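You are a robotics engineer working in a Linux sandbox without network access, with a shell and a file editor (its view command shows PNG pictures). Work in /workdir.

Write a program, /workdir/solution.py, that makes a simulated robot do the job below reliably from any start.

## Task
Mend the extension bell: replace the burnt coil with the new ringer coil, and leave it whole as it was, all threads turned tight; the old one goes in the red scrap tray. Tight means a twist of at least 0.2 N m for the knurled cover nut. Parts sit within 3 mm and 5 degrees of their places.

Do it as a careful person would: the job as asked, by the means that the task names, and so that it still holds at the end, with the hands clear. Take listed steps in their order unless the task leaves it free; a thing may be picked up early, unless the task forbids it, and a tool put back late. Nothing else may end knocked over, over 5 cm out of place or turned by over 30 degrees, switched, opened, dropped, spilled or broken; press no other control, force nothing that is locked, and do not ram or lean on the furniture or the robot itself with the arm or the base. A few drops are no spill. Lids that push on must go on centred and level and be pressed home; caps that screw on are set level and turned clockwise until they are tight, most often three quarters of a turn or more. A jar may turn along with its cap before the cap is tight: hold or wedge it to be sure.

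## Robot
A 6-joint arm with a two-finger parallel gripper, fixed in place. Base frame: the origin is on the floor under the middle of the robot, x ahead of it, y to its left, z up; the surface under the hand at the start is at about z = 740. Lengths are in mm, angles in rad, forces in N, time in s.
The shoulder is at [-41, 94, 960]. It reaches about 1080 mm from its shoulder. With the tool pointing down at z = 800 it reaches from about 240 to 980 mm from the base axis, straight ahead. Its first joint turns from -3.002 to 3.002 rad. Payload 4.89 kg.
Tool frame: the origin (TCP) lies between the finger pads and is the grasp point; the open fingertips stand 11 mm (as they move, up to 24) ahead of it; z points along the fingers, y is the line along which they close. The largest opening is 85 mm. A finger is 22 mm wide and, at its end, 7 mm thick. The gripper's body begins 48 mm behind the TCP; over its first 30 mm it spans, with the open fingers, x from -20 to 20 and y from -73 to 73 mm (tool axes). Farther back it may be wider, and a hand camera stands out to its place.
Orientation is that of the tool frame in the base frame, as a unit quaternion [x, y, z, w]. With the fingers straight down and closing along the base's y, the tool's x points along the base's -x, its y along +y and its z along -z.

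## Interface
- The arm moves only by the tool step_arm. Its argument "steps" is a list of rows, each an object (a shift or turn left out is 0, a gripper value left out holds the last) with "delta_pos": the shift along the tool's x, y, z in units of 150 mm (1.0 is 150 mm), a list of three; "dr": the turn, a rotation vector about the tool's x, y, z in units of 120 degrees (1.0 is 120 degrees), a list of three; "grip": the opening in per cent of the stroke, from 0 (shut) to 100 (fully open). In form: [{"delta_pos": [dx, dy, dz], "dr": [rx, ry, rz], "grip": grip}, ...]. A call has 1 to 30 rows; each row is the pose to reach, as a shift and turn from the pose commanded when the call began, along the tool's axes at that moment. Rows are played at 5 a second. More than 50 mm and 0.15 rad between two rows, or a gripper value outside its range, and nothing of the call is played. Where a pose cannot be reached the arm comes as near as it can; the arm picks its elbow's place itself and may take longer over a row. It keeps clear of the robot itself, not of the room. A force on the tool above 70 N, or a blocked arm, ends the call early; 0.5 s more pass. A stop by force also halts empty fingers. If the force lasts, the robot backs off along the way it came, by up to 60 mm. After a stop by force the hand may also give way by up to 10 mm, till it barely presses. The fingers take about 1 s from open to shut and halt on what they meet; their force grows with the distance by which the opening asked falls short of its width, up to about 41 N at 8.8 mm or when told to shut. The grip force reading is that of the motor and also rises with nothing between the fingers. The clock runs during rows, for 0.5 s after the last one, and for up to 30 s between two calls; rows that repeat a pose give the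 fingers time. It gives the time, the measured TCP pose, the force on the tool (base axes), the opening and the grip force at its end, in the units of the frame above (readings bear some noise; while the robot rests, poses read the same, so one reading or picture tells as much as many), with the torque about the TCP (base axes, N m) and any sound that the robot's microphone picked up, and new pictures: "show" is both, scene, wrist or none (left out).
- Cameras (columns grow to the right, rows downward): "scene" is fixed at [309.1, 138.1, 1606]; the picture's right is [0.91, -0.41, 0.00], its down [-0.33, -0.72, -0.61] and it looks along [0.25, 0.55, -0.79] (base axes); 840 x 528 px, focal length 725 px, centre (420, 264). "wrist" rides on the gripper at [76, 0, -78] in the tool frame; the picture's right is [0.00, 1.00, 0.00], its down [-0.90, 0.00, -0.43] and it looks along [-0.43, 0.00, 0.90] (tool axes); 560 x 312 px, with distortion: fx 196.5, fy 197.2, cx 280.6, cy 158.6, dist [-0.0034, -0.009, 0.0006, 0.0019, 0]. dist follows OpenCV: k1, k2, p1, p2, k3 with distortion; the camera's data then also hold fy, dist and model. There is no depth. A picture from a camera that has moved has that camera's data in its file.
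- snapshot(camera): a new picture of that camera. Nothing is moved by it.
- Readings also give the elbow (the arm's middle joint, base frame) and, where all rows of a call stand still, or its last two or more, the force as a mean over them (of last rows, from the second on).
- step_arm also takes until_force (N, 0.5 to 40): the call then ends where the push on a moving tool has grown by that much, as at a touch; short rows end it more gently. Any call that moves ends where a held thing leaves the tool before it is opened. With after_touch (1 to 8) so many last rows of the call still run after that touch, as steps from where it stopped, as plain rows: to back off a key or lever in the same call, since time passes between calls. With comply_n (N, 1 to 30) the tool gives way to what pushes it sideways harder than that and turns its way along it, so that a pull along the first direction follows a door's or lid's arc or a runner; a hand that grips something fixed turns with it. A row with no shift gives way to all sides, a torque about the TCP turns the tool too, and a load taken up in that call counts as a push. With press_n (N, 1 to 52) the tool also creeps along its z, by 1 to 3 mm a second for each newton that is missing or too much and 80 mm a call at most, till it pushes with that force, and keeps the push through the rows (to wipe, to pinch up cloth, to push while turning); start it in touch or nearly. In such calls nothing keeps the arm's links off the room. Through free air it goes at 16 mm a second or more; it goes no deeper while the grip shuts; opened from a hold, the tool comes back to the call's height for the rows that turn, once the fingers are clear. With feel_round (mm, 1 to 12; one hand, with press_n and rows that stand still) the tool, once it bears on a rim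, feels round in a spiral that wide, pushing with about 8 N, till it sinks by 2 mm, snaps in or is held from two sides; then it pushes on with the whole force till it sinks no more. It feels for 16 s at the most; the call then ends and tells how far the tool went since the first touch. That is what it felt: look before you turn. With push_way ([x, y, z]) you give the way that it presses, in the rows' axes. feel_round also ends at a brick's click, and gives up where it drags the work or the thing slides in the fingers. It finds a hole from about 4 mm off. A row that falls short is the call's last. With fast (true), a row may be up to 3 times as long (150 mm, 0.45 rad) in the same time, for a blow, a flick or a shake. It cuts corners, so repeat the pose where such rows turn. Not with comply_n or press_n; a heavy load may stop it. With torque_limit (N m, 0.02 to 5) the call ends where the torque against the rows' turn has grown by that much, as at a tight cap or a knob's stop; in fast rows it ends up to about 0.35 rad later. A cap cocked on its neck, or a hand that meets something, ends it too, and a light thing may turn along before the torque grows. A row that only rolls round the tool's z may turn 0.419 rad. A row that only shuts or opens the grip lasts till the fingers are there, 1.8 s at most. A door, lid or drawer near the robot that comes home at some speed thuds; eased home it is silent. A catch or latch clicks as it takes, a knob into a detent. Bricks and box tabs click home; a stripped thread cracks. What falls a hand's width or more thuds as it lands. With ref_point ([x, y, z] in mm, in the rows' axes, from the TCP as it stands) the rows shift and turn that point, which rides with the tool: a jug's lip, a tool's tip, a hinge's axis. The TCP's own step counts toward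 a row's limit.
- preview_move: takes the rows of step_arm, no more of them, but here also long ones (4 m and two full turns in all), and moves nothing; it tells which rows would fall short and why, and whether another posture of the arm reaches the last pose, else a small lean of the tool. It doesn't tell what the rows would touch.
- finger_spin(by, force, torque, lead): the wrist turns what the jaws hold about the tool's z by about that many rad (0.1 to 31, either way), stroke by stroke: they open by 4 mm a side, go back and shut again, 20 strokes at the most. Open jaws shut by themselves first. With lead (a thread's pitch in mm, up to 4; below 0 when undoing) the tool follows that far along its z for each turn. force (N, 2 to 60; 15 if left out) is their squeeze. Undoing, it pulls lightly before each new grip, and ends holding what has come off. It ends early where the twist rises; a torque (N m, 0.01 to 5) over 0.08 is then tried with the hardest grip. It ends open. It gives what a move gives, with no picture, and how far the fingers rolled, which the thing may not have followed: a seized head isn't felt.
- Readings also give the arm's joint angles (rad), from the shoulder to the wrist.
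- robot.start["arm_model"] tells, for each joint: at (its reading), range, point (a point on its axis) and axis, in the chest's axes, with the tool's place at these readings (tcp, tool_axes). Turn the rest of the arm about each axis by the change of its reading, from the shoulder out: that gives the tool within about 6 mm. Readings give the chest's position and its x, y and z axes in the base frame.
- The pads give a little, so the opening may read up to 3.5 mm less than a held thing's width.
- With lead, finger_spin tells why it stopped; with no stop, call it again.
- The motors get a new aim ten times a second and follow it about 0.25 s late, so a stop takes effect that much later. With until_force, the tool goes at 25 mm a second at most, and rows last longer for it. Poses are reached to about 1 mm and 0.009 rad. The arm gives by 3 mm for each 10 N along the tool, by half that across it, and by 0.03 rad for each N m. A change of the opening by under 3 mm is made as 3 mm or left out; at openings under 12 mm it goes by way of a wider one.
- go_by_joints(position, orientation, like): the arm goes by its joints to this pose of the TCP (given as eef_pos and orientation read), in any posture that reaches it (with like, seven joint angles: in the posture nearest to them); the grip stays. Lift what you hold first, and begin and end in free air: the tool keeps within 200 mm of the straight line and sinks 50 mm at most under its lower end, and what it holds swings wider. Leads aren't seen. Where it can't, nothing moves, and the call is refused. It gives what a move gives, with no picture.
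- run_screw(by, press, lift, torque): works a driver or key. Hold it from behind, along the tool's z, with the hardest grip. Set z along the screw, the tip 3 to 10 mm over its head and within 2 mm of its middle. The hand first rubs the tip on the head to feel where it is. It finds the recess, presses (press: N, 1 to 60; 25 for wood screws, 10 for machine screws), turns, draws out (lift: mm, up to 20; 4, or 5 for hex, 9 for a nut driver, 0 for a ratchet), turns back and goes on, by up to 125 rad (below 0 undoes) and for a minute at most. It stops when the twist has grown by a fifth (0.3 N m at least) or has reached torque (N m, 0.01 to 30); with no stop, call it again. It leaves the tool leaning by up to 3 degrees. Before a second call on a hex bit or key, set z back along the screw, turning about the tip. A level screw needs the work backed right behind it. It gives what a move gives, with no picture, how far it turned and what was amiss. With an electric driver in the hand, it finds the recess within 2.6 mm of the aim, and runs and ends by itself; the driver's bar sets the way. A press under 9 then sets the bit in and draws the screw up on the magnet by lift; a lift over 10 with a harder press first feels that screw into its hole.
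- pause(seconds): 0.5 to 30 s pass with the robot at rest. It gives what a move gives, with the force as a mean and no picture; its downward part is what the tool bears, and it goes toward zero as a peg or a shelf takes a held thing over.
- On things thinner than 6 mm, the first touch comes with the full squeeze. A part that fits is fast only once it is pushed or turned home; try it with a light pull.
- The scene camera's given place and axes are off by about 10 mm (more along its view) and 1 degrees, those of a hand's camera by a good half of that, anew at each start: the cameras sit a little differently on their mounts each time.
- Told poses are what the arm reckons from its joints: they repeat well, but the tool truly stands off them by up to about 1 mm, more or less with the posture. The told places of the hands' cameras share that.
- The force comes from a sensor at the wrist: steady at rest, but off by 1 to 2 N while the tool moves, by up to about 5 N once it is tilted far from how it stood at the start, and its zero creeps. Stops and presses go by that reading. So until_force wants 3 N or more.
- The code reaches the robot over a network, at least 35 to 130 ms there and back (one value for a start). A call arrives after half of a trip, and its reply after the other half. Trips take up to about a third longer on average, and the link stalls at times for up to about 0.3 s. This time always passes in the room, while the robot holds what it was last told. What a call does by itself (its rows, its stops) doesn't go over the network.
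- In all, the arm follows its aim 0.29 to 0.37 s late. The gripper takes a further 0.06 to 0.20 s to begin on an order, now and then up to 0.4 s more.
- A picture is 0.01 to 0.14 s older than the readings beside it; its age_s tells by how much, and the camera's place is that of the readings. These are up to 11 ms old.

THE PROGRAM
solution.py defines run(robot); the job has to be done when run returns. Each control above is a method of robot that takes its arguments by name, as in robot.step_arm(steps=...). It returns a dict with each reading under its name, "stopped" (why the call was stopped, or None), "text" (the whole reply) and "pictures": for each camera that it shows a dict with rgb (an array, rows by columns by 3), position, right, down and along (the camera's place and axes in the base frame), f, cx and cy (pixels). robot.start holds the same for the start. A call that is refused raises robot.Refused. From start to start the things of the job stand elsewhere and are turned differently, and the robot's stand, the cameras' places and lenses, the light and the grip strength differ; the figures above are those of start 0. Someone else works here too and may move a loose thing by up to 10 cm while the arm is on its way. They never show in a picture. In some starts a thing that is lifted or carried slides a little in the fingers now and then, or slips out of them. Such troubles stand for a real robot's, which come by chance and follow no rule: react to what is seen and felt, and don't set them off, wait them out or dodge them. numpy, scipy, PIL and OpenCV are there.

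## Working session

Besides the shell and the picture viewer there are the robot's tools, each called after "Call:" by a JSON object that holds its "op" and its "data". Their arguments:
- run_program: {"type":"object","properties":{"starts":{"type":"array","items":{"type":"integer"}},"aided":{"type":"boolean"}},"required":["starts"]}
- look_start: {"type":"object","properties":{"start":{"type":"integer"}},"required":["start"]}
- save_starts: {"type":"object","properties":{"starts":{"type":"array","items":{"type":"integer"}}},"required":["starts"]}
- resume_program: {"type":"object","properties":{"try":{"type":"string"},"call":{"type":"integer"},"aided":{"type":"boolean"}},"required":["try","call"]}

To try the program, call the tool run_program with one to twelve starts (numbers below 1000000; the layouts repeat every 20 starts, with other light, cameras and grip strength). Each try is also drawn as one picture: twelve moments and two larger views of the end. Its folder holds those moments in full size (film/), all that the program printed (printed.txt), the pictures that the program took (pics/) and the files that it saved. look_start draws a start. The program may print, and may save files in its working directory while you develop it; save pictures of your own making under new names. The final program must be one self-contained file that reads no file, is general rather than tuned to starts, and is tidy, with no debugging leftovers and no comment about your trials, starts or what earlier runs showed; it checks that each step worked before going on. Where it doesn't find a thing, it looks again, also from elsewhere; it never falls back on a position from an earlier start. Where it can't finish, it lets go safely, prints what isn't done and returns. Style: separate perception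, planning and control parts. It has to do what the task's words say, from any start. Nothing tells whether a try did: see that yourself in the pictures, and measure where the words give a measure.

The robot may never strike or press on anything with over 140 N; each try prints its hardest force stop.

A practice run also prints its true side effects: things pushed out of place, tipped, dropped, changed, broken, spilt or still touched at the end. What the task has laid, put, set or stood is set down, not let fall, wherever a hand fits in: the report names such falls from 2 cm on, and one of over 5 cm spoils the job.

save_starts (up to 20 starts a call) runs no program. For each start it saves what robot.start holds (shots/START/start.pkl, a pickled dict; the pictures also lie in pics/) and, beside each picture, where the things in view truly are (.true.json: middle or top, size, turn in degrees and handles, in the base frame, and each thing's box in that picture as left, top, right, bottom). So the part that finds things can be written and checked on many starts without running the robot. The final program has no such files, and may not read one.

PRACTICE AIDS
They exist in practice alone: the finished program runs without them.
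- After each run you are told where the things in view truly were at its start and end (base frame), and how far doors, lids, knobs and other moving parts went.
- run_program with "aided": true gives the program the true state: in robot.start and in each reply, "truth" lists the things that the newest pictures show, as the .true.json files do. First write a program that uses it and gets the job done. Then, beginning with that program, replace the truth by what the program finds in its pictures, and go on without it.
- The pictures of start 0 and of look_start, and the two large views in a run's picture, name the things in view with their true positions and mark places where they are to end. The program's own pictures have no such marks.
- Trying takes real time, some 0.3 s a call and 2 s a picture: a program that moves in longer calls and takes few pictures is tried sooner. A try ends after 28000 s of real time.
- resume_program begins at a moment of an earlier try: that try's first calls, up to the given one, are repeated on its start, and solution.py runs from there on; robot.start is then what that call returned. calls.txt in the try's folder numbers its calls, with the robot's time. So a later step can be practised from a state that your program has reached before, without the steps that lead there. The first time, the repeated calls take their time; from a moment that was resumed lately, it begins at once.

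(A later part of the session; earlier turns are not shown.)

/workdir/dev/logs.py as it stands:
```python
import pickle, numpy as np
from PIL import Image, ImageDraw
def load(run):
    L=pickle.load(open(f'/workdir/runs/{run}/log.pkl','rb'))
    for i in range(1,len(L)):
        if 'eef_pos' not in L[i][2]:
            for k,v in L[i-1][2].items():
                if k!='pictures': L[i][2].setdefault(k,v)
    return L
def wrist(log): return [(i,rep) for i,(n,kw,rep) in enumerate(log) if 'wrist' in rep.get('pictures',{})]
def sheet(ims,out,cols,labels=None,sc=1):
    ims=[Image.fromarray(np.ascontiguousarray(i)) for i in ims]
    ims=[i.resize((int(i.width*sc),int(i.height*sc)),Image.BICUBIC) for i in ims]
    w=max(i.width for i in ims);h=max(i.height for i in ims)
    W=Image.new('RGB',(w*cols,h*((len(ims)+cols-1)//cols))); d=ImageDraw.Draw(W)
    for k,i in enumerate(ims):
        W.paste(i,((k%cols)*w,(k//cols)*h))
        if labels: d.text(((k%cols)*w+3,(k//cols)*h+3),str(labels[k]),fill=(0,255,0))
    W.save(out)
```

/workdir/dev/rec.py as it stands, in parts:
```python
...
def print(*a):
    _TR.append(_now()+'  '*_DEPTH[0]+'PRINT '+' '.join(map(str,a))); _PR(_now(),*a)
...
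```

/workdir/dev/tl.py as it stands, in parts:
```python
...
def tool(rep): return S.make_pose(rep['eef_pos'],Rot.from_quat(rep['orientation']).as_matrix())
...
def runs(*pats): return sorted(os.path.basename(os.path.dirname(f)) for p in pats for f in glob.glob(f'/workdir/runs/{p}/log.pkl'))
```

```bash
cd /workdir/dev && cat tl.py | head -60; sed -n 1,60p t12.py
```

```text
"""offline test helpers"""
import sys,glob,os,pickle,math,time,types
import numpy as np, cv2
from logs import *
np.set_printoptions(suppress=True,linewidth=220,precision=2)
S=types.ModuleType('S'); sys.modules['S']=S
exec(compile(''.join(open(f).read() for f in sorted(glob.glob('/workdir/src/[a-z]_*.py'))),'S','exec'),S.__dict__)
from scipy.spatial.transform import Rotation as Rot
def tool(rep): return S.make_pose(rep['eef_pos'],Rot.from_quat(rep['orientation']).as_matrix())
def mkview(rep,mount):
    v=S.View(rep['pictures']['wrist'],mount); v.rep=rep
    for b in S.finger_blocks(rep['gripper_width']): v.hide(S.place(tool(rep),b))
    return v
def tr(rep,name): return [t for t in rep['truth'] if t['name']==name]
def tB(rep):
    t=tr(rep,'bell base')[0]; return S.flat_pose([t['centre'][0],t['centre'][1],740],math.radians(t['yaw']))
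def draw(v,items,sc=2,crop=None,mask=True):
    im=cv2.resize(v.rgb,None,fx=sc,fy=sc,interpolation=cv2.INTER_CUBIC).clip(0,255)*1.15
    if mask: im[cv2.resize(v.clear,None,fx=sc,fy=sc)<0.5]+=(0,0,50)
    im=im.clip(0,255).astype(np.uint8); c=None
    for shape,pose,col in items:
        P,eye=S.facing(shape,pose[None],v); px,n,ok,out=(a[0] for a in S.edge_pixels(shape,P,eye,v))
        for p,nn in zip(px[ok],n[ok]):
            q=(p+0.5)*sc-0.5; t=np.array([nn[1],-nn[0]])*2
            cv2.line(im,tuple(int(x*16) for x in q-t),tuple(int(x*16) for x in q+t),col,1,cv2.LINE_AA,4)
        c=v.project(pose[None,:3,3])[0]*sc
    if crop:
        im=cv2.getRectSubPix(im,(crop,crop),(float(round(c[0])),float(round(c[1]))))
    return im
SHAPES={'ringer coil':S.COIL,'burnt coil':S.BURNT_COIL,'coil cover':S.COVER,'yoke bar':S.YOKE,'knurled cover nut':S.NUT}
def mount_of(r):
    m=S.Mount()
    if os.path.exists(f'/workdir/runs/{r}/state.pkl'): m.error=pickle.load(open(f'/workdir/runs/{r}/state.pkl','rb'))['mount']
    else: m.error=pickle.load(open('/workdir/dev/cache/calib1.pkl','rb'))[r][0]
    return m
def runs(*pats): return sorted(os.path.basename(os.path.dirname(f)) for p in pats for f in glob.glob(f'/workdir/runs/{p}/log.pkl'))
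from tl import *
import re
data={}
for r in runs('009*','01*'):
    L=load(r); T=open(f'/workdir/runs/{r}/trace.txt').read()
    picks={}
    for name,c in re.findall(r'confirm  (cover nut|coil cover|yoke bar|burnt coil|new coil) (?:0.35 )?-> <[^\n]*\nc *(\d+)',T): picks.setdefault(name,[]).append(int(c))
    data[r]=(wrist(L)[:11],{n:[L[c][2] for c in cs[:2]] for n,cs in picks.items()})
def plate(top): S.PLATE.edges[:,0,2]=top
def lin(v,gamma):
    if gamma!=1:
        pic=dict(v.rep['pictures']['wrist']); pic['rgb']=255*(pic['rgb']/255.)**gamma*1.3; v.rgb=S.View(pic,v.mount).rgb
    return v
def trial(gamma,top):
    plate(top); rows={}
    for r,(W,picks) in data.items():
        m=S.Mount(); vs=[lin(mkview(rep,m),gamma) for i,rep in W[2:11]]
        T={t['name']:t for i,rep in W for t in rep['truth']}
        B=S.calibrate(tB(W[3][1]),vs); st=np.array([0,-41,0])
        fix=np.array([3,3,1e-3,1e-5,1e-5,.02])
        for n,sh,P in(('coil cover',S.COVER,st+37.5*S.Z),('cover nut',S.NUT,st+70*S.Z),('yoke bar',S.YOKE,st+52.5*S.Z),('burnt coil',S.BURNT_COIL,st+[27,0,32]),('new coil',S.COIL,None)):
            for k,rep in enumerate(picks.get(n,[])):
                v=lin(mkview(rep,m),gamma)
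                if P is None: ref=S.refine(sh,S.make_pose(T['ringer coil']['centre']),vs,np.array([3,3,3,1e-5,1e-5,.02]),reaches=(4,3,2,2)); ref[2,3]=756
                else:
                    b=S.refine(S.PLATE,B,[lin(mkview(picks[n][0],m),gamma)],np.array([2,2,1e-3,1e-5,1e-5,.015]),reaches=(7,4,2,2)); ref=b@S.make_pose(P)
                p=S.refine(sh,ref,[v],fix,reaches=(4,3,2,2)); d=(p[:3,3]-ref[:3,3])@tool(rep)[:3,:3]
                rows.setdefault((n,k),[]).append(d[:2])
    print(gamma,top)
    for k,v in rows.items(): print('   ',k,np.median(v,0),np.array(v)[:,0])
for a in eval(sys.argv[1]): trial(*a)
```

```bash
cd /workdir/dev && cat > t13.py <<'E'
from tl import *
N=('ringer coil','burnt coil','coil cover','yoke bar','knurled cover nut')
for r in runs('007*','008*','009*','01*'):
    L=load(r); last={}; gp=None; out=[]
    for i,(n,kw,rep) in enumerate(L):
        held=rep['grasp_force']>30 and rep['gripper_width']>10
        if held and gp is None: gp=(tool(rep),dict(last),i)
        if not held: gp=None
        if n=='snapshot' or rep.get('pictures'):
            for t in rep.get('truth',[]):
                if t['name'] in N and 'centre' in t:
                    c=np.array(t['centre']); T=tool(rep); q=(c-T[:3,3])@T[:3,:3]
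                    key=t['name']
                    if held and np.linalg.norm(q)<40 and key in gp[1]:
                        c0=min(gp[1][key],key=lambda c:np.linalg.norm(c-gp[0][:3,3])); q0=(c0-gp[0][:3,3])@gp[0][:3,:3]
                        if np.linalg.norm(q0)<40: out.append(f"{key[-5:]}@{i} {np.round(q-q0,1)} t{t['tilt']}")
            for nm in N:
                cs=[np.array(t['centre']) for t in rep.get('truth',[]) if t['name']==nm and 'centre' in t]
                if cs: last[nm]=cs
    print(r,' | '.join(out)[:900])
E
python3 t13.py
```

```text
007_start1 r nut@41 [ 0.1 -0.2 -6. ] t0 | r nut@43 [-0.1 -0.7 -5.5] t0 | r nut@44 [-0.5  0.  -4.8] t0 | r nut@45 [-0.3 -0.4 -5.3] t0 | cover@53 [-0. -0. -1.] t0 | cover@54 [ 0.3 -0.1 -0.2] t0 | cover@55 [ 0.1 -0.3 -0.4] t0 | cover@56 [ 0.1 -0.1  0.1] t0 | cover@57 [ 0.2 -0.2 -0.9] t0 | e bar@65 [ 0.6  0.8 -1. ] t0 | e bar@66 [ 0.3  0.8 -1.2] t0 | e bar@67 [ 0.7  0.7 -0.7] t0 | e bar@68 [-0.   1.1 -0.8] t0 | e bar@69 [ 0.6  0.5 -1.2] t0 |  coil@77 [0. 0. 0.] t0 |  coil@78 [ 0.6 -0.5  0.1] t0 |  coil@79 [ 0.3 -0.6  0.7] t0 |  coil@80 [ 0.3 -0.6 -0.1] t0 |  coil@81 [ 0.5 -0.6  0.4] t0 |  coil@89 [0. 0. 0.] t0 |  coil@90 [-0.4 -0.6 -0.1] t0 |  coil@91 [-0.2  0.   0.3] t0 |  coil@92 [-0.3 -0.1 -0.1] t0 |  coil@93 [ 0.   0.2 -0.1] t0 | e bar@101 [-0.  0. -1.] t0 | e bar@102 [-0.1  0.7 -0.4] t0 | e bar@103 [ 0.2  0.1 -1. ] t0 | e bar@104 [-0.6  0.3 -0.9] t0 | e bar@105 [-0.4 -0.4 -0.4] t0 | e bar@106 [-0.
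007_start2 r nut@41 [-0.3 -0.1 -5.3] t0 | r nut@43 [-0.   0.7 -5.5] t0 | r nut@44 [-0.5  0.7 -5.8] t0 | r nut@45 [ 0.1 -0.2 -5.2] t0 | cover@53 [0. 0. 0.] t0 | cover@54 [-0.4  0.7  0.1] t0 | cover@55 [ 0.6  0.2 -0. ] t0 | cover@57 [-0. -0. -1.] t0 | e bar@65 [-0. -0. -1.] t0 | e bar@66 [-0.2  0.4 -0.1] t0 | e bar@67 [ 0.1  0.2 -0.2] t0 | e bar@68 [ 0.2 -0.6  0. ] t0 | e bar@69 [-0.3 -0.5 -0.9] t0 |  coil@77 [0. 0. 0.] t0 |  coil@78 [ 0.4  0.3 -0.3] t0 |  coil@79 [0.7 0.1 0.5] t0 |  coil@80 [0.6 0.9 0. ] t0 |  coil@81 [0.7 0.1 0.2] t0 |  coil@89 [-0.  2. -0.] t0 |  coil@90 [-0.3  2.1  0.2] t0 |  coil@91 [-0.7  2.   0.4] t0 |  coil@92 [0.1 2.1 0.6] t0 |  coil@93 [-0.7  2.   0.2] t0 | e bar@101 [-0.  1. -1.] t0 | e bar@102 [ 1.   1.3 -0.7] t0 | e bar@103 [ 0.2  0.8 -0.9] t0 | e bar@104 [ 0.1  0.8 -0.8] t0 | e bar@105 [ 0.6  0.5 -1.1] t0 | cover@113 [-0.  1. -1.] t0 | cover@114 [ 0.2  1.1 -0.9] t0 | co
007_start6 r nut@41 [-0.3 -0.2 -5.2] t0 | r nut@43 [ 0.1  0.2 -5.3] t0 | r nut@44 [-0.5  0.5 -5.7] t0 | r nut@45 [-0.3  0.3 -5.6] t0 | cover@53 [ 0. -0. -1.] t0 | cover@54 [-0.1  0.4 -1. ] t0 | cover@55 [ 0.6  0.9 -0.5] t0 | cover@56 [ 0.2  0.5 -0.8] t0 | cover@57 [ 0.6  0.7 -0.8] t0 | e bar@65 [0. 0. 0.] t0 | e bar@66 [-0.3 -0.3 -0.4] t0 | e bar@67 [-0.8 -0.1 -0.5] t0 | e bar@68 [-0.  -0.8 -0.1] t0 | e bar@69 [-0.3 -0.7 -1.2] t0 |  coil@77 [0. 0. 0.] t0 |  coil@78 [ 0.7 -0.3 -0.4] t0 |  coil@79 [ 0.7 -0.2  0. ] t0 |  coil@80 [0.2 0.1 0. ] t0 |  coil@81 [ 0.1 -0.  -0.1] t0 |  coil@101 [0. 0. 0.] t0 |  coil@102 [0.8 0.1 0.7] t0 |  coil@103 [ 0.3 -0.6  0.5] t0 |  coil@104 [0.4 0.1 0.6] t0 |  coil@105 [-0.4  0.3 -0.1] t0 | e bar@113 [-0.   1.4 -1. ] t0 | e bar@114 [ 0.8  0.7 -0.5] t0 | e bar@115 [-0.2  0.2  0. ] t0 | e bar@116 [-0.   0.4 -0.4] t0 | e bar@117 [-0.1  0.9 -0.8] t0 |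 cover@125 [ 0. -0. -1
007_start9 r nut@41 [-0.3 -0.1 -4.9] t0 | r nut@43 [-0.3  0.9 -5.2] t0 | r nut@44 [ 0.1  0.6 -5. ] t0 | r nut@45 [-0.2  0.4 -5.1] t0 | cover@53 [0. 0. 0.] t0 | cover@54 [ 0.1  0.3 -0.3] t1 | cover@55 [-0.6  0.2 -0.5] t1 | cover@56 [-0.2  0.6 -0.5] t1 | cover@57 [-0.6  0.2 -0. ] t1 | e bar@65 [0.4 0.9 0. ] t0 | e bar@66 [-0.7  0.7  0. ] t0 | e bar@67 [0.  0.4 0.3] t0 | e bar@68 [-0.6  0.4 -0.6] t0 | e bar@69 [-0.2  0.8 -0.7] t0 |  coil@77 [0. 0. 0.] t0 |  coil@78 [ 0.8 -0.4 -0. ] t0 |  coil@79 [ 0.8 -0.8 -0.6] t0 |  coil@80 [ 0.4 -0.2  0.2] t0 |  coil@81 [ 0.2 -0.3  0.1] t0 |  coil@89 [0. 0. 0.] t0 |  coil@90 [ 0.1 -0.4 -0.1] t0 |  coil@91 [-0.3 -0.2 -0.5] t0 |  coil@92 [ 0.1  0.2 -0. ] t0 |  coil@93 [-0.4  0.4 -0.2] t0 | e bar@101 [-0. -0. -1.] t0 | e bar@102 [ 0.   0.4 -1.3] t0 | e bar@103 [-0.5 -0.2 -1.2] t0 | e bar@104 [-0.6 -0.3 -0.4] t0 | e bar@105 [-0.1 -0.5 -1.2] t0 | cover@113 [ 0.4  0.9 -1
008_start0 r nut@41 [ 0.1 -0.1 -5.1] t0 | r nut@43 [ 0.5 -0.1 -4.8] t0 | r nut@44 [ 0.9  0.2 -6.9] t5
008_start11 r nut@41 [-0.3 -1.5 -5.3] t0 | r nut@43 [-1.5 -0.2 -5. ] t1 | r nut@44 [-2.  -0.4 -5.9] t1 | r nut@45 [-1.3 -0.6 -5.3] t1 | cover@53 [ 0.  0. -1.] t0 | cover@66 [ 0.2 -2.   8. ] t7 | cover@67 [ 0.3 -1.9  9. ] t7 | cover@68 [ 0.3  3.4 14. ] t7 | cover@69 [ 0.2  2.2 13.3] t5 | cover@70 [ 0.3  1.8 13.5] t4 | e bar@78 [ 0.  0. -1.] t0 | e bar@79 [-0.2  0.8 -0.8] t0 | e bar@80 [ 0.3  0.3 -0.2] t0 | e bar@81 [ 0.9  0.2 -0.7] t0 | e bar@82 [ 0.2  0.  -0.6] t0 |  coil@90 [-0.1  1.  -0. ] t0 |  coil@91 [-0.1  0.8 -0.2] t0 |  coil@92 [-0.1  0.7 -0.2] t0 |  coil@93 [-0.7  0.7  0.2] t0 |  coil@94 [ 0.1  0.5 -0.1] t0 |  coil@102 [0. 0. 0.] t0 |  coil@103 [-0.1 -0.1  0.2] t0 |  coil@104 [-0.9 -0.2  0.5] t0 |  coil@105 [-0.3 -0.5  0.1] t0 |  coil@106 [-0.5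  0.3  0.3] t0 |  coil@107 [-0.9 -0.5  0.3] t0 |  coil@108 [-0.8 -0.5  0.3] t0 | e bar@116 [-0.1  1.  -1. ] t0 | e bar@117 [ 0.1  0.9 -0.2] t0 | e ba
008_start12 r nut@40 [-0.4  0.1 -5.4] t0 | r nut@42 [-0.9  0.7 -5.7] t0 | r nut@43 [-0.3  0.5 -5.7] t0 | r nut@44 [-0.2  0.3 -5.3] t0 | cover@52 [ 0.6 -0.8 -0. ] t0 | cover@53 [ 0.9 -0.3 -0.9] t0 | cover@54 [ 0.3 -0.5 -0.1] t0 | cover@55 [ 0.9 -0.2 -0.6] t0 | cover@56 [ 0.1 -0.6 -0. ] t0 | e bar@64 [ 0.8  0.6 -1. ] t0 | e bar@65 [ 0.1 -0.  -0.9] t0 | e bar@66 [ 0.7  0.1 -0.7] t0 | e bar@67 [ 0.3 -0.1 -0.6] t0 | e bar@68 [ 0.3  0.1 -1.3] t0 |  coil@76 [ 0.6 -0.8 -0. ] t0 |  coil@77 [ 0.  -0.5  0.4] t0 |  coil@78 [ 0.4 -1.2  0.5] t0 |  coil@79 [ 0.2 -0.7  0.4] t0 |  coil@80 [ 0.2 -0.9  0.1] t0 |  coil@88 [-0.2 -1.4 -0. ] t0 |  coil@89 [ 0.1 -1.2 -0.6] t0 |  coil@90 [-0.2 -1.3 -0.1] t1 |  coil@91 [ 0.2 -0.6  0.3] t0 |  coil@92 [ 0.6 -0.6  0.1] t0 | e bar@112 [ 0.  0. -1.] t0 | e bar@113 [ 0.   0.  -0.5] t0 | e bar@114 [-0.4  0.3 -0.4] t0 | e bar@115 [-0.2  0.5 -0.3] t0 | e bar@116 [ 0.2 -0.3 -0.9] t0 |
008_start15 r nut@40 [-0.2 -0.3 -5.8] t0 | r nut@42 [-0.2 -0.1 -4.9] t0 | r nut@43 [-0.8  0.1 -5.5] t0 | r nut@44 [-0.2 -0.4 -5.5] t0 | cover@52 [-0.1  1.  -1. ] t0 | cover@53 [ 0.5  1.4 -0.5] t0 | cover@54 [-0.2  0.4 -0.9] t0 | cover@55 [ 0.3  1.1 -0.4] t0 | cover@56 [ 0.4  1.3 -0. ] t0 | e bar@64 [ 0.  0. -1.] t0 | e bar@65 [ 0.2 -0.1 -0.9] t0 | e bar@66 [-0.   0.3 -0.5] t0 | e bar@67 [ 0.4 -0.3 -0.2] t0 | e bar@68 [-0.   0.5 -0.9] t0 |  coil@76 [0. 0. 0.] t0 |  coil@77 [-0.2  0.5 -0.2] t0 |  coil@78 [-0.2 -0.2 -0.2] t0 |  coil@79 [-0.1  0.1 -0.1] t0 |  coil@80 [-0.   0.1 -0.1] t0 |  coil@88 [ 0.1 -1.   0. ] t0 |  coil@89 [-0.1 -1.1  0.1] t0 |  coil@90 [-0.1 -1.   0. ] t0 |  coil@91 [ 0.1 -1.2 -0.5] t0 |  coil@92 [-0.  -1.  -0.1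] t0 |  coil@93 [-0.4 -1.2 -0.4] t0 |  coil@94 [-0.4 -1.2 -0.4] t0 | e bar@102 [ 0.  0. -1.] t0 | e bar@103 [ 0.5  0.4 -0.4] t0 | e bar@104 [-0.2  0.8 -0.1] t0 | e bar@105 
008_start17 r nut@41 [-0.2  0.2 -5.4] t0 | r nut@43 [ 1.   0.8 -5.4] t0 | r nut@44 [ 1.1  0.8 -5.3] t0 | r nut@45 [ 1.1  0.9 -5.6] t0 | cover@53 [-0. -0. -1.] t0 | cover@54 [ 0.1  0.9 -1. ] t0 | cover@55 [-0.1  0.6 -0.2] t0 | cover@56 [ 0.8  0.6 -0.6] t0 | cover@57 [-0.1  0.7 -0.7] t0 | e bar@65 [ 0.  0. -1.] t0 | e bar@66 [ 0.1 -0.  -0.2] t0 | e bar@67 [ 0.2  0.2 -0.9] t0 | e bar@68 [ 0.6  0.5 -0.7] t0 | e bar@69 [ 0.8 -0.1 -1.1] t0 |  coil@77 [0. 0. 0.] t0 |  coil@78 [-0.5  0.8 -0. ] t0 |  coil@79 [0.  1.  0.1] t0 |  coil@80 [ 0.2  0.5 -0.1] t0 |  coil@81 [-0.2  1.2  0.1] t0 |  coil@89 [-0.2  1.   0. ] t0 |  coil@90 [ 0.2  0.2 -0.4] t0 |  coil@91 [0.7 0.3 0. ] t0 |  coil@92 [ 0.4  0.5 -0.3] t0 |  coil@93 [-0.2  0.8  0. ] t0 | e bar@101 [0. 0. 0.] t0 | e bar@102 [-0.2  0.1 -0.7] t0 | e bar@103 [-0.  -0.  -0.3] t0 | e bar@104 [-0.1  0.1 -0.3] t0 | e bar@105 [-0.5  0.3 -0.7] t0 | cover@113 [-0. -0. -
008_start18 r nut@40 [ 0.2 -0.6 -4.9] t0 | r nut@42 [-0.9 -1.3 -4.8] t0 | r nut@43 [-0.9 -1.5 -5. ] t0 | r nut@44 [-0.5 -1.8 -5. ] t0 | cover@52 [ 0.7 -0.7 -1. ] t0 | cover@53 [-0.1 -0.9 -1.1] t0 | cover@54 [ 0.1 -0.5 -0.8] t0 | cover@55 [ 1.  -0.9 -0.7] t0 | cover@56 [ 0.2 -1.  -1.1] t0 | e bar@64 [ 0.7 -0.7  0. ] t0 | e bar@65 [ 0.3 -0.3 -0.7] t0 | e bar@66 [-0.  -0.7 -0.6] t0 | e bar@67 [ 0.6 -0.  -0.7] t0 | e bar@68 [ 0.8 -0.2 -0.9] t0 |  coil@76 [ 0.7 -0.7 -0. ] t0 |  coil@77 [ 0.3 -0.7 -0.4] t0 |  coil@78 [ 0.3 -1.5 -0.4] t0 |  coil@79 [ 0.5 -1.1 -0. ] t0 |  coil@80 [ 0.7 -1.2  0.1] t0 |  coil@88 [-0.7 -0.7 -0. ] t0 |  coil@89 [-0.8 -0.7 -0.2] t0 |  coil@90 [-0.5 -1.2  1.4] t0 |  coil@91 [ 0.  -0.6  0.9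] t0 |  coil@92 [-0.2 -1.1  1.6] t0 |  coil@93 [ 0.1 -0.8  1.5] t0 |  coil@94 [ 0.1 -0.8  1.5] t0 | e bar@102 [-0.  0. -1.] t0 | e bar@103 [-0.1  0.4 -0.8] t0 | e bar@104 [-0.5 -0.2 -0.4] t0 | e
008_start19 r nut@41 [-0.  -0.2 -5.1] t0 | r nut@43 [ 0.4 -0.1 -5.5] t0 | r nut@44 [-0.1 -0.1 -5.8] t0 | r nut@45 [ 0.1  0.3 -5.6] t0 | cover@53 [-0. -0. -1.] t0 | cover@54 [ 0.3 -0.7 -0.8] t0 | cover@55 [-0.6 -0.5 -0.6] t0 | cover@56 [-0.4 -0.4 -0.1] t0 | cover@57 [-0.2 -0.1 -1.1] t0 | e bar@65 [0. 0. 0.] t0 | e bar@66 [ 0.   0.2 -0.5] t0 | e bar@67 [-0.   0.6 -0.5] t0 | e bar@68 [-0.5  0.5 -0.1] t0 | e bar@69 [-0.3  0.5 -1.1] t0 |  coil@77 [-0.8  0.6  0. ] t0 |  coil@78 [-0.9  0.5  0. ] t0 |  coil@79 [-1.1  0.6  0. ] t0 |  coil@80 [-0.7  0.  -0.4] t0 |  coil@81 [-0.5  0.9 -0.2] t0 |  coil@89 [-0.6 -0.8  0. ] t0 |  coil@90 [-0.4 -0.7  0.1] t0 |  coil@91 [-0.1 -0.1 -0.2] t0 |  coil@92 [ 0.1 -0.3  0.1] t0 |  coil@93 [ 0.2 -0.5 -0. ] t0 |  coil@94 [-0.4 -0.4 -0.1] t0 |  coil@95 [-0.4 -0.4 -0.1] t0 | e bar@103 [ 0. -0. -1.] t0 | e bar@104 [ 0.1 -0.2 -0.5] t0 | e bar@105 [ 0.2  0.4 -0.3] t0 | e bar@106 
008_start3 r nut@40 [-0.1  0.3 -5. ] t0 | r nut@42 [-0.  -0.1 -5.3] t0 | r nut@43 [-0.3  0.6 -5.4] t0 | r nut@44 [-0.5  0.4 -5.3] t0 | cover@52 [ 1.2 -0.8 -1. ] t0 | cover@53 [ 1.1 -0.4 -1. ] t0 | cover@54 [ 1.3 -0.1 -0.9] t0 | cover@55 [ 0.8  0.4 -0.5] t0 | cover@56 [ 1.2 -0.3 -1.1] t0 | e bar@64 [ 0.8  1.2 -1. ] t0 | e bar@65 [-0.   1.  -0.7] t0 | e bar@66 [ 0.8  0.9 -0.1] t0 | e bar@67 [ 1.   1.  -0.8] t0 | e bar@68 [ 0.9  1.  -1.1] t0 |  coil@76 [0. 0. 0.] t0 |  coil@77 [ 0.2 -0.3  0.1] t0 |  coil@78 [-0.5  0.3 -0.2] t0 |  coil@79 [-0.3  0.5 -0.4] t0 |  coil@80 [-0.1 -0.4 -0.2] t0
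008_start4 r nut@40 [ 0.3 -0.6 -5.2] t0 | r nut@42 [-0.7 -0.3 -5.2] t0 | r nut@43 [-0.1 -0.1 -5.3] t0 | r nut@44 [-0.4 -0.1 -5.4] t0 | cover@52 [0. 0. 0.] t0 | cover@66 [0. 0. 0.] t180 | cover@67 [-0.1  0.2 -0.8] t180 | cover@68 [ 0.6  0.2 -0.2] t180 | cover@69 [-0.1  0.6 -0.6] t180 | cover@70 [-0.2  0.6  0.2] t180 | e bar@78 [-0.  0. -1.] t0 | e bar@79 [ 0.3 -0.1 -0.1] t0 | e bar@80 [ 0.7 -0.6 -0.5] t0 | e bar@81 [ 0.5 -0.2 -0.9] t0 | e bar@82 [ 0.5  0.  -0.8] t0 |  coil@90 [0. 0. 0.] t0 |  coil@91 [ 0.2 -0.3 -0.4] t0
008_start5 r nut@41 [ 0.5 -0.6 -5.7] t0 | r nut@43 [ 0.4 -0.6 -5.6] t0 | r nut@44 [ 0.5 -0.2 -5.5] t0 | r nut@45 [ 0.2 -0.1 -5.6] t0 | cover@53 [-0. -0. -1.] t0 | cover@54 [ 0.2  0.3 -0.4] t0 | cover@55 [-0.5  0.4 -0.8] t0 | cover@56 [-0.1  0.4 -0.5] t0 | cover@57 [-0.1  0.4 -0.7] t0 | e bar@65 [0. 0. 0.] t0 | e bar@66 [ 0.8 -0.6 -0.9] t0 | e bar@67 [ 0.1 -1.2 -0.5] t0 | e bar@68 [ 0.  -0.2 -0.7] t0 | e bar@69 [-0.2 -0.2 -1.1] t0 |  coil@77 [-0.5 -0.8 -0. ] t0 |  coil@78 [ 0.1 -0.2  0.2] t0 |  coil@79 [-0.4 -0.3 -0.2] t0 |  coil@80 [-0.2 -0.7  0.1] t0 |  coil@81 [ 0.  -0.5  0. ] t0 |  coil@101 [0. 0. 0.] t0 |  coil@102 [ 0.   0.  -0.5] t0 |  coil@103 [-0.1 -0.3  0.2] t0 |  coil@104 [-0.6 -0.1  0. ] t0 |  coil@105 [-0.1 -0.2 -0.1] t0 | e bar@113 [ 0.  0. -1.] t0 | e bar@114 [ 0.5 -0.5 -0.8] t0 | e bar@115 [ 0.5  0.2 -0.5] t0 | e bar@116 [ 0.  0. -1.] t0 | e bar@117 [ 0.1  0.3 -1. ] t0 | cover@125 [ 
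008_start7 r nut@41 [ 0.9 -0.  -5.6] t0 | r nut@43 [-0.   0.5 -5.9] t0 | r nut@44 [-0.   0.  -5.6] t0 | r nut@45 [ 0.1  0.  -5.4] t0 | cover@53 [ 0.  0. -1.] t0 | cover@54 [ 0.1 -0.4 -0.4] t0 | cover@55 [-0.6 -0.1 -1.1] t0 | cover@56 [-0.3  0.4 -0.5] t0 | cover@57 [-0.   0.6 -1.2] t0 | e bar@65 [-0.1  1.   0. ] t0 | e bar@66 [-0.2  0.7 -0.7] t0 | e bar@67 [-0.   0.6 -0.2] t0 | e bar@68 [-0.7  0.8 -0.7] t0 | e bar@69 [-0.3  0.9  0.2] t0 |  coil@77 [0. 0. 0.] t0 |  coil@78 [-0.3 -0.2  0.1] t0 |  coil@79 [ 0.2 -0.1  0.4] t0 |  coil@80 [-0.6 -0.1  0. ] t0 |  coil@81 [-0.6  0.1  0.1] t0 |  coil@89 [0. 0. 0.] t0 |  coil@90 [-0.   0.7  0.3] t0 |  coil@91 [ 0.8  0.7 -0.4] t0 |  coil@92 [ 0.5  0.7 -0.5] t0 |  coil@93 [0.2 0.8 0.1] t0 |  coil@94 [ 0.2  0.8 -0.2] t0 |  coil@95 [ 0.3  0.7 -0.2] t0 | e bar@103 [ 0.  0. -1.] t0 | e bar@104 [ 0.3 -0.1 -1. ] t0 | e bar@105 [ 0.  -0.2 -0.7] t0 | e bar@106 [ 0.  -0.
008_start8 r nut@40 [ 0.2  0.2 -5.1] t0 | r nut@42 [-0.  -0.7 -5.6] t0 | r nut@43 [ 0.7 -1.5 -5.6] t0 | r nut@44 [ 0.7 -1.3 -5.3] t0 | cover@52 [-0.  0. -1.] t0 | cover@53 [ 0.3 -0.4 -0.5] t0 | cover@54 [-0.1 -0.3 -0.6] t0 | cover@55 [-0.2 -0.  -0.4] t0 | cover@56 [-0.4 -0.6 -1.1] t0 | e bar@64 [ 0. -0. -1.] t0 | e bar@65 [ 0.1 -0.1 -0.7] t0 | e bar@66 [ 0.   0.1 -0.2] t0 | e bar@67 [-0.2 -0.  -0.9] t0 | e bar@68 [ 0.5 -0.  -1.1] t0 |  coil@76 [0. 0. 0.] t0 |  coil@77 [ 0.  -0.2  0.5] t0 |  coil@78 [ 0.2 -0.3  0.1] t0 |  coil@79 [-0.4 -0.2  0.1] t0 |  coil@80 [-0.4  0.3  0.3] t0 |  coil@88 [-0.  1. -0.] t0 |  coil@89 [-0.4  1.1  0.2] t0 |  coil@90 [-0.5  0.1 -0.5] t0 |  coil@91 [-0.5  0.4 -0. ] t0 |  coil@92 [-0.   0.6 -0.2] t0 | e bar@100 [ 0. -0. -1.] t0 | e bar@101 [-0.5 -1.  -0.4] t0 | e bar@102 [ 0.  -0.9 -0.3] t0 | e bar@103 [ 0.4 -0.9 -0.3] t0 | e bar@104 [ 0.4 -0.3 -1.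 ] t0 | cover@112 [0. 
009_start2  coil@154 [ 0.2 -0.2  0.1] t1 |  coil@168 [-1.1 -0.3  0.4] t0 | e bar@185 [ 0.2 -0.1 -0.4] t0 | cover@199 [-0.2  0.8 -0.4] t0 | r nut@214 [ 0.2 -0.9 -0.4] t0
010_start0  coil@160 [-0.5 -0.1  0.2] t1 |  coil@174 [ 0.3 -0.8  0.1] t0 |  coil@183 [ 0.6 -1.6 -0.3] t0 |  coil@192 [ 0.2 -1.3  0.3] t0 |  coil@212 [0.4 0.3 0.5] t0 | e bar@229 [-0.6  0.4 -0.1] t0 | cover@243 [-0.   0.2 -0.8] t0 | r nut@257 [-0.9  0.8  0. ] t0
010_start11  coil@177 [-0.2 -2.   0.4] t1 |  coil@191 [-0.6 -1.   0.4] t0 | e bar@208 [-0.3 -0.3  0.1] t0 | cover@222 [-0.1 -0.2 -0.5] t0 | r nut@237 [-0.3  1.7 -0.5] t0
010_start15  coil@133 [-0.1 -0.8 -0.6] t0 |  coil@147 [0.1 1.  0.3] t0 |  coil@177 [-0.9  1.4 -0.3] t1 |  coil@207 [0.5 0.3 0.1] t0 |  coil@235 [-0.3 -0.1 -0.4] t1 |  coil@265 [ 0.1  0.1 -0.2] t0 |  coil@295 [-0.4  0.  -0.3] t1 |  coil@323 [-1.   0.2 -0.8] t1 |  coil@353 [-1.   0.4 -0.1] t1
010_start3  coil@160 [-0.3  0.9  0. ] t0 |  coil@235 [-0.6 -1.4 -0.2] t1 | e bar@250 [-0.9 -0.9 -0.4] t0 | cover@264 [ 0.6  0.6 -0.8] t0 | r nut@294 [ 0.  -0.2  0.2] t0
010_start4  coil@204 [-0.6 -1.8 -0.2] t90 |  coil@229 [ 0.7 -0.8  0.1] t0 | e bar@244 [-0.3 -0.  -0.8] t0 | cover@258 [-0.6  1.  -0.7] t0 | r nut@273 [ 1.  -0.   0.2] t1
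010_start8  coil@131 [0.2 0.9 0.4] t0 |  coil@145 [0.2 1.9 0.1] t0 | e bar@162 [-0.1  0.3 -0.3] t0 | cover@176 [ 0.6 -0.2 -0.5] t0 | r nut@191 [ 0.7  0.9 -0.3] t0
```

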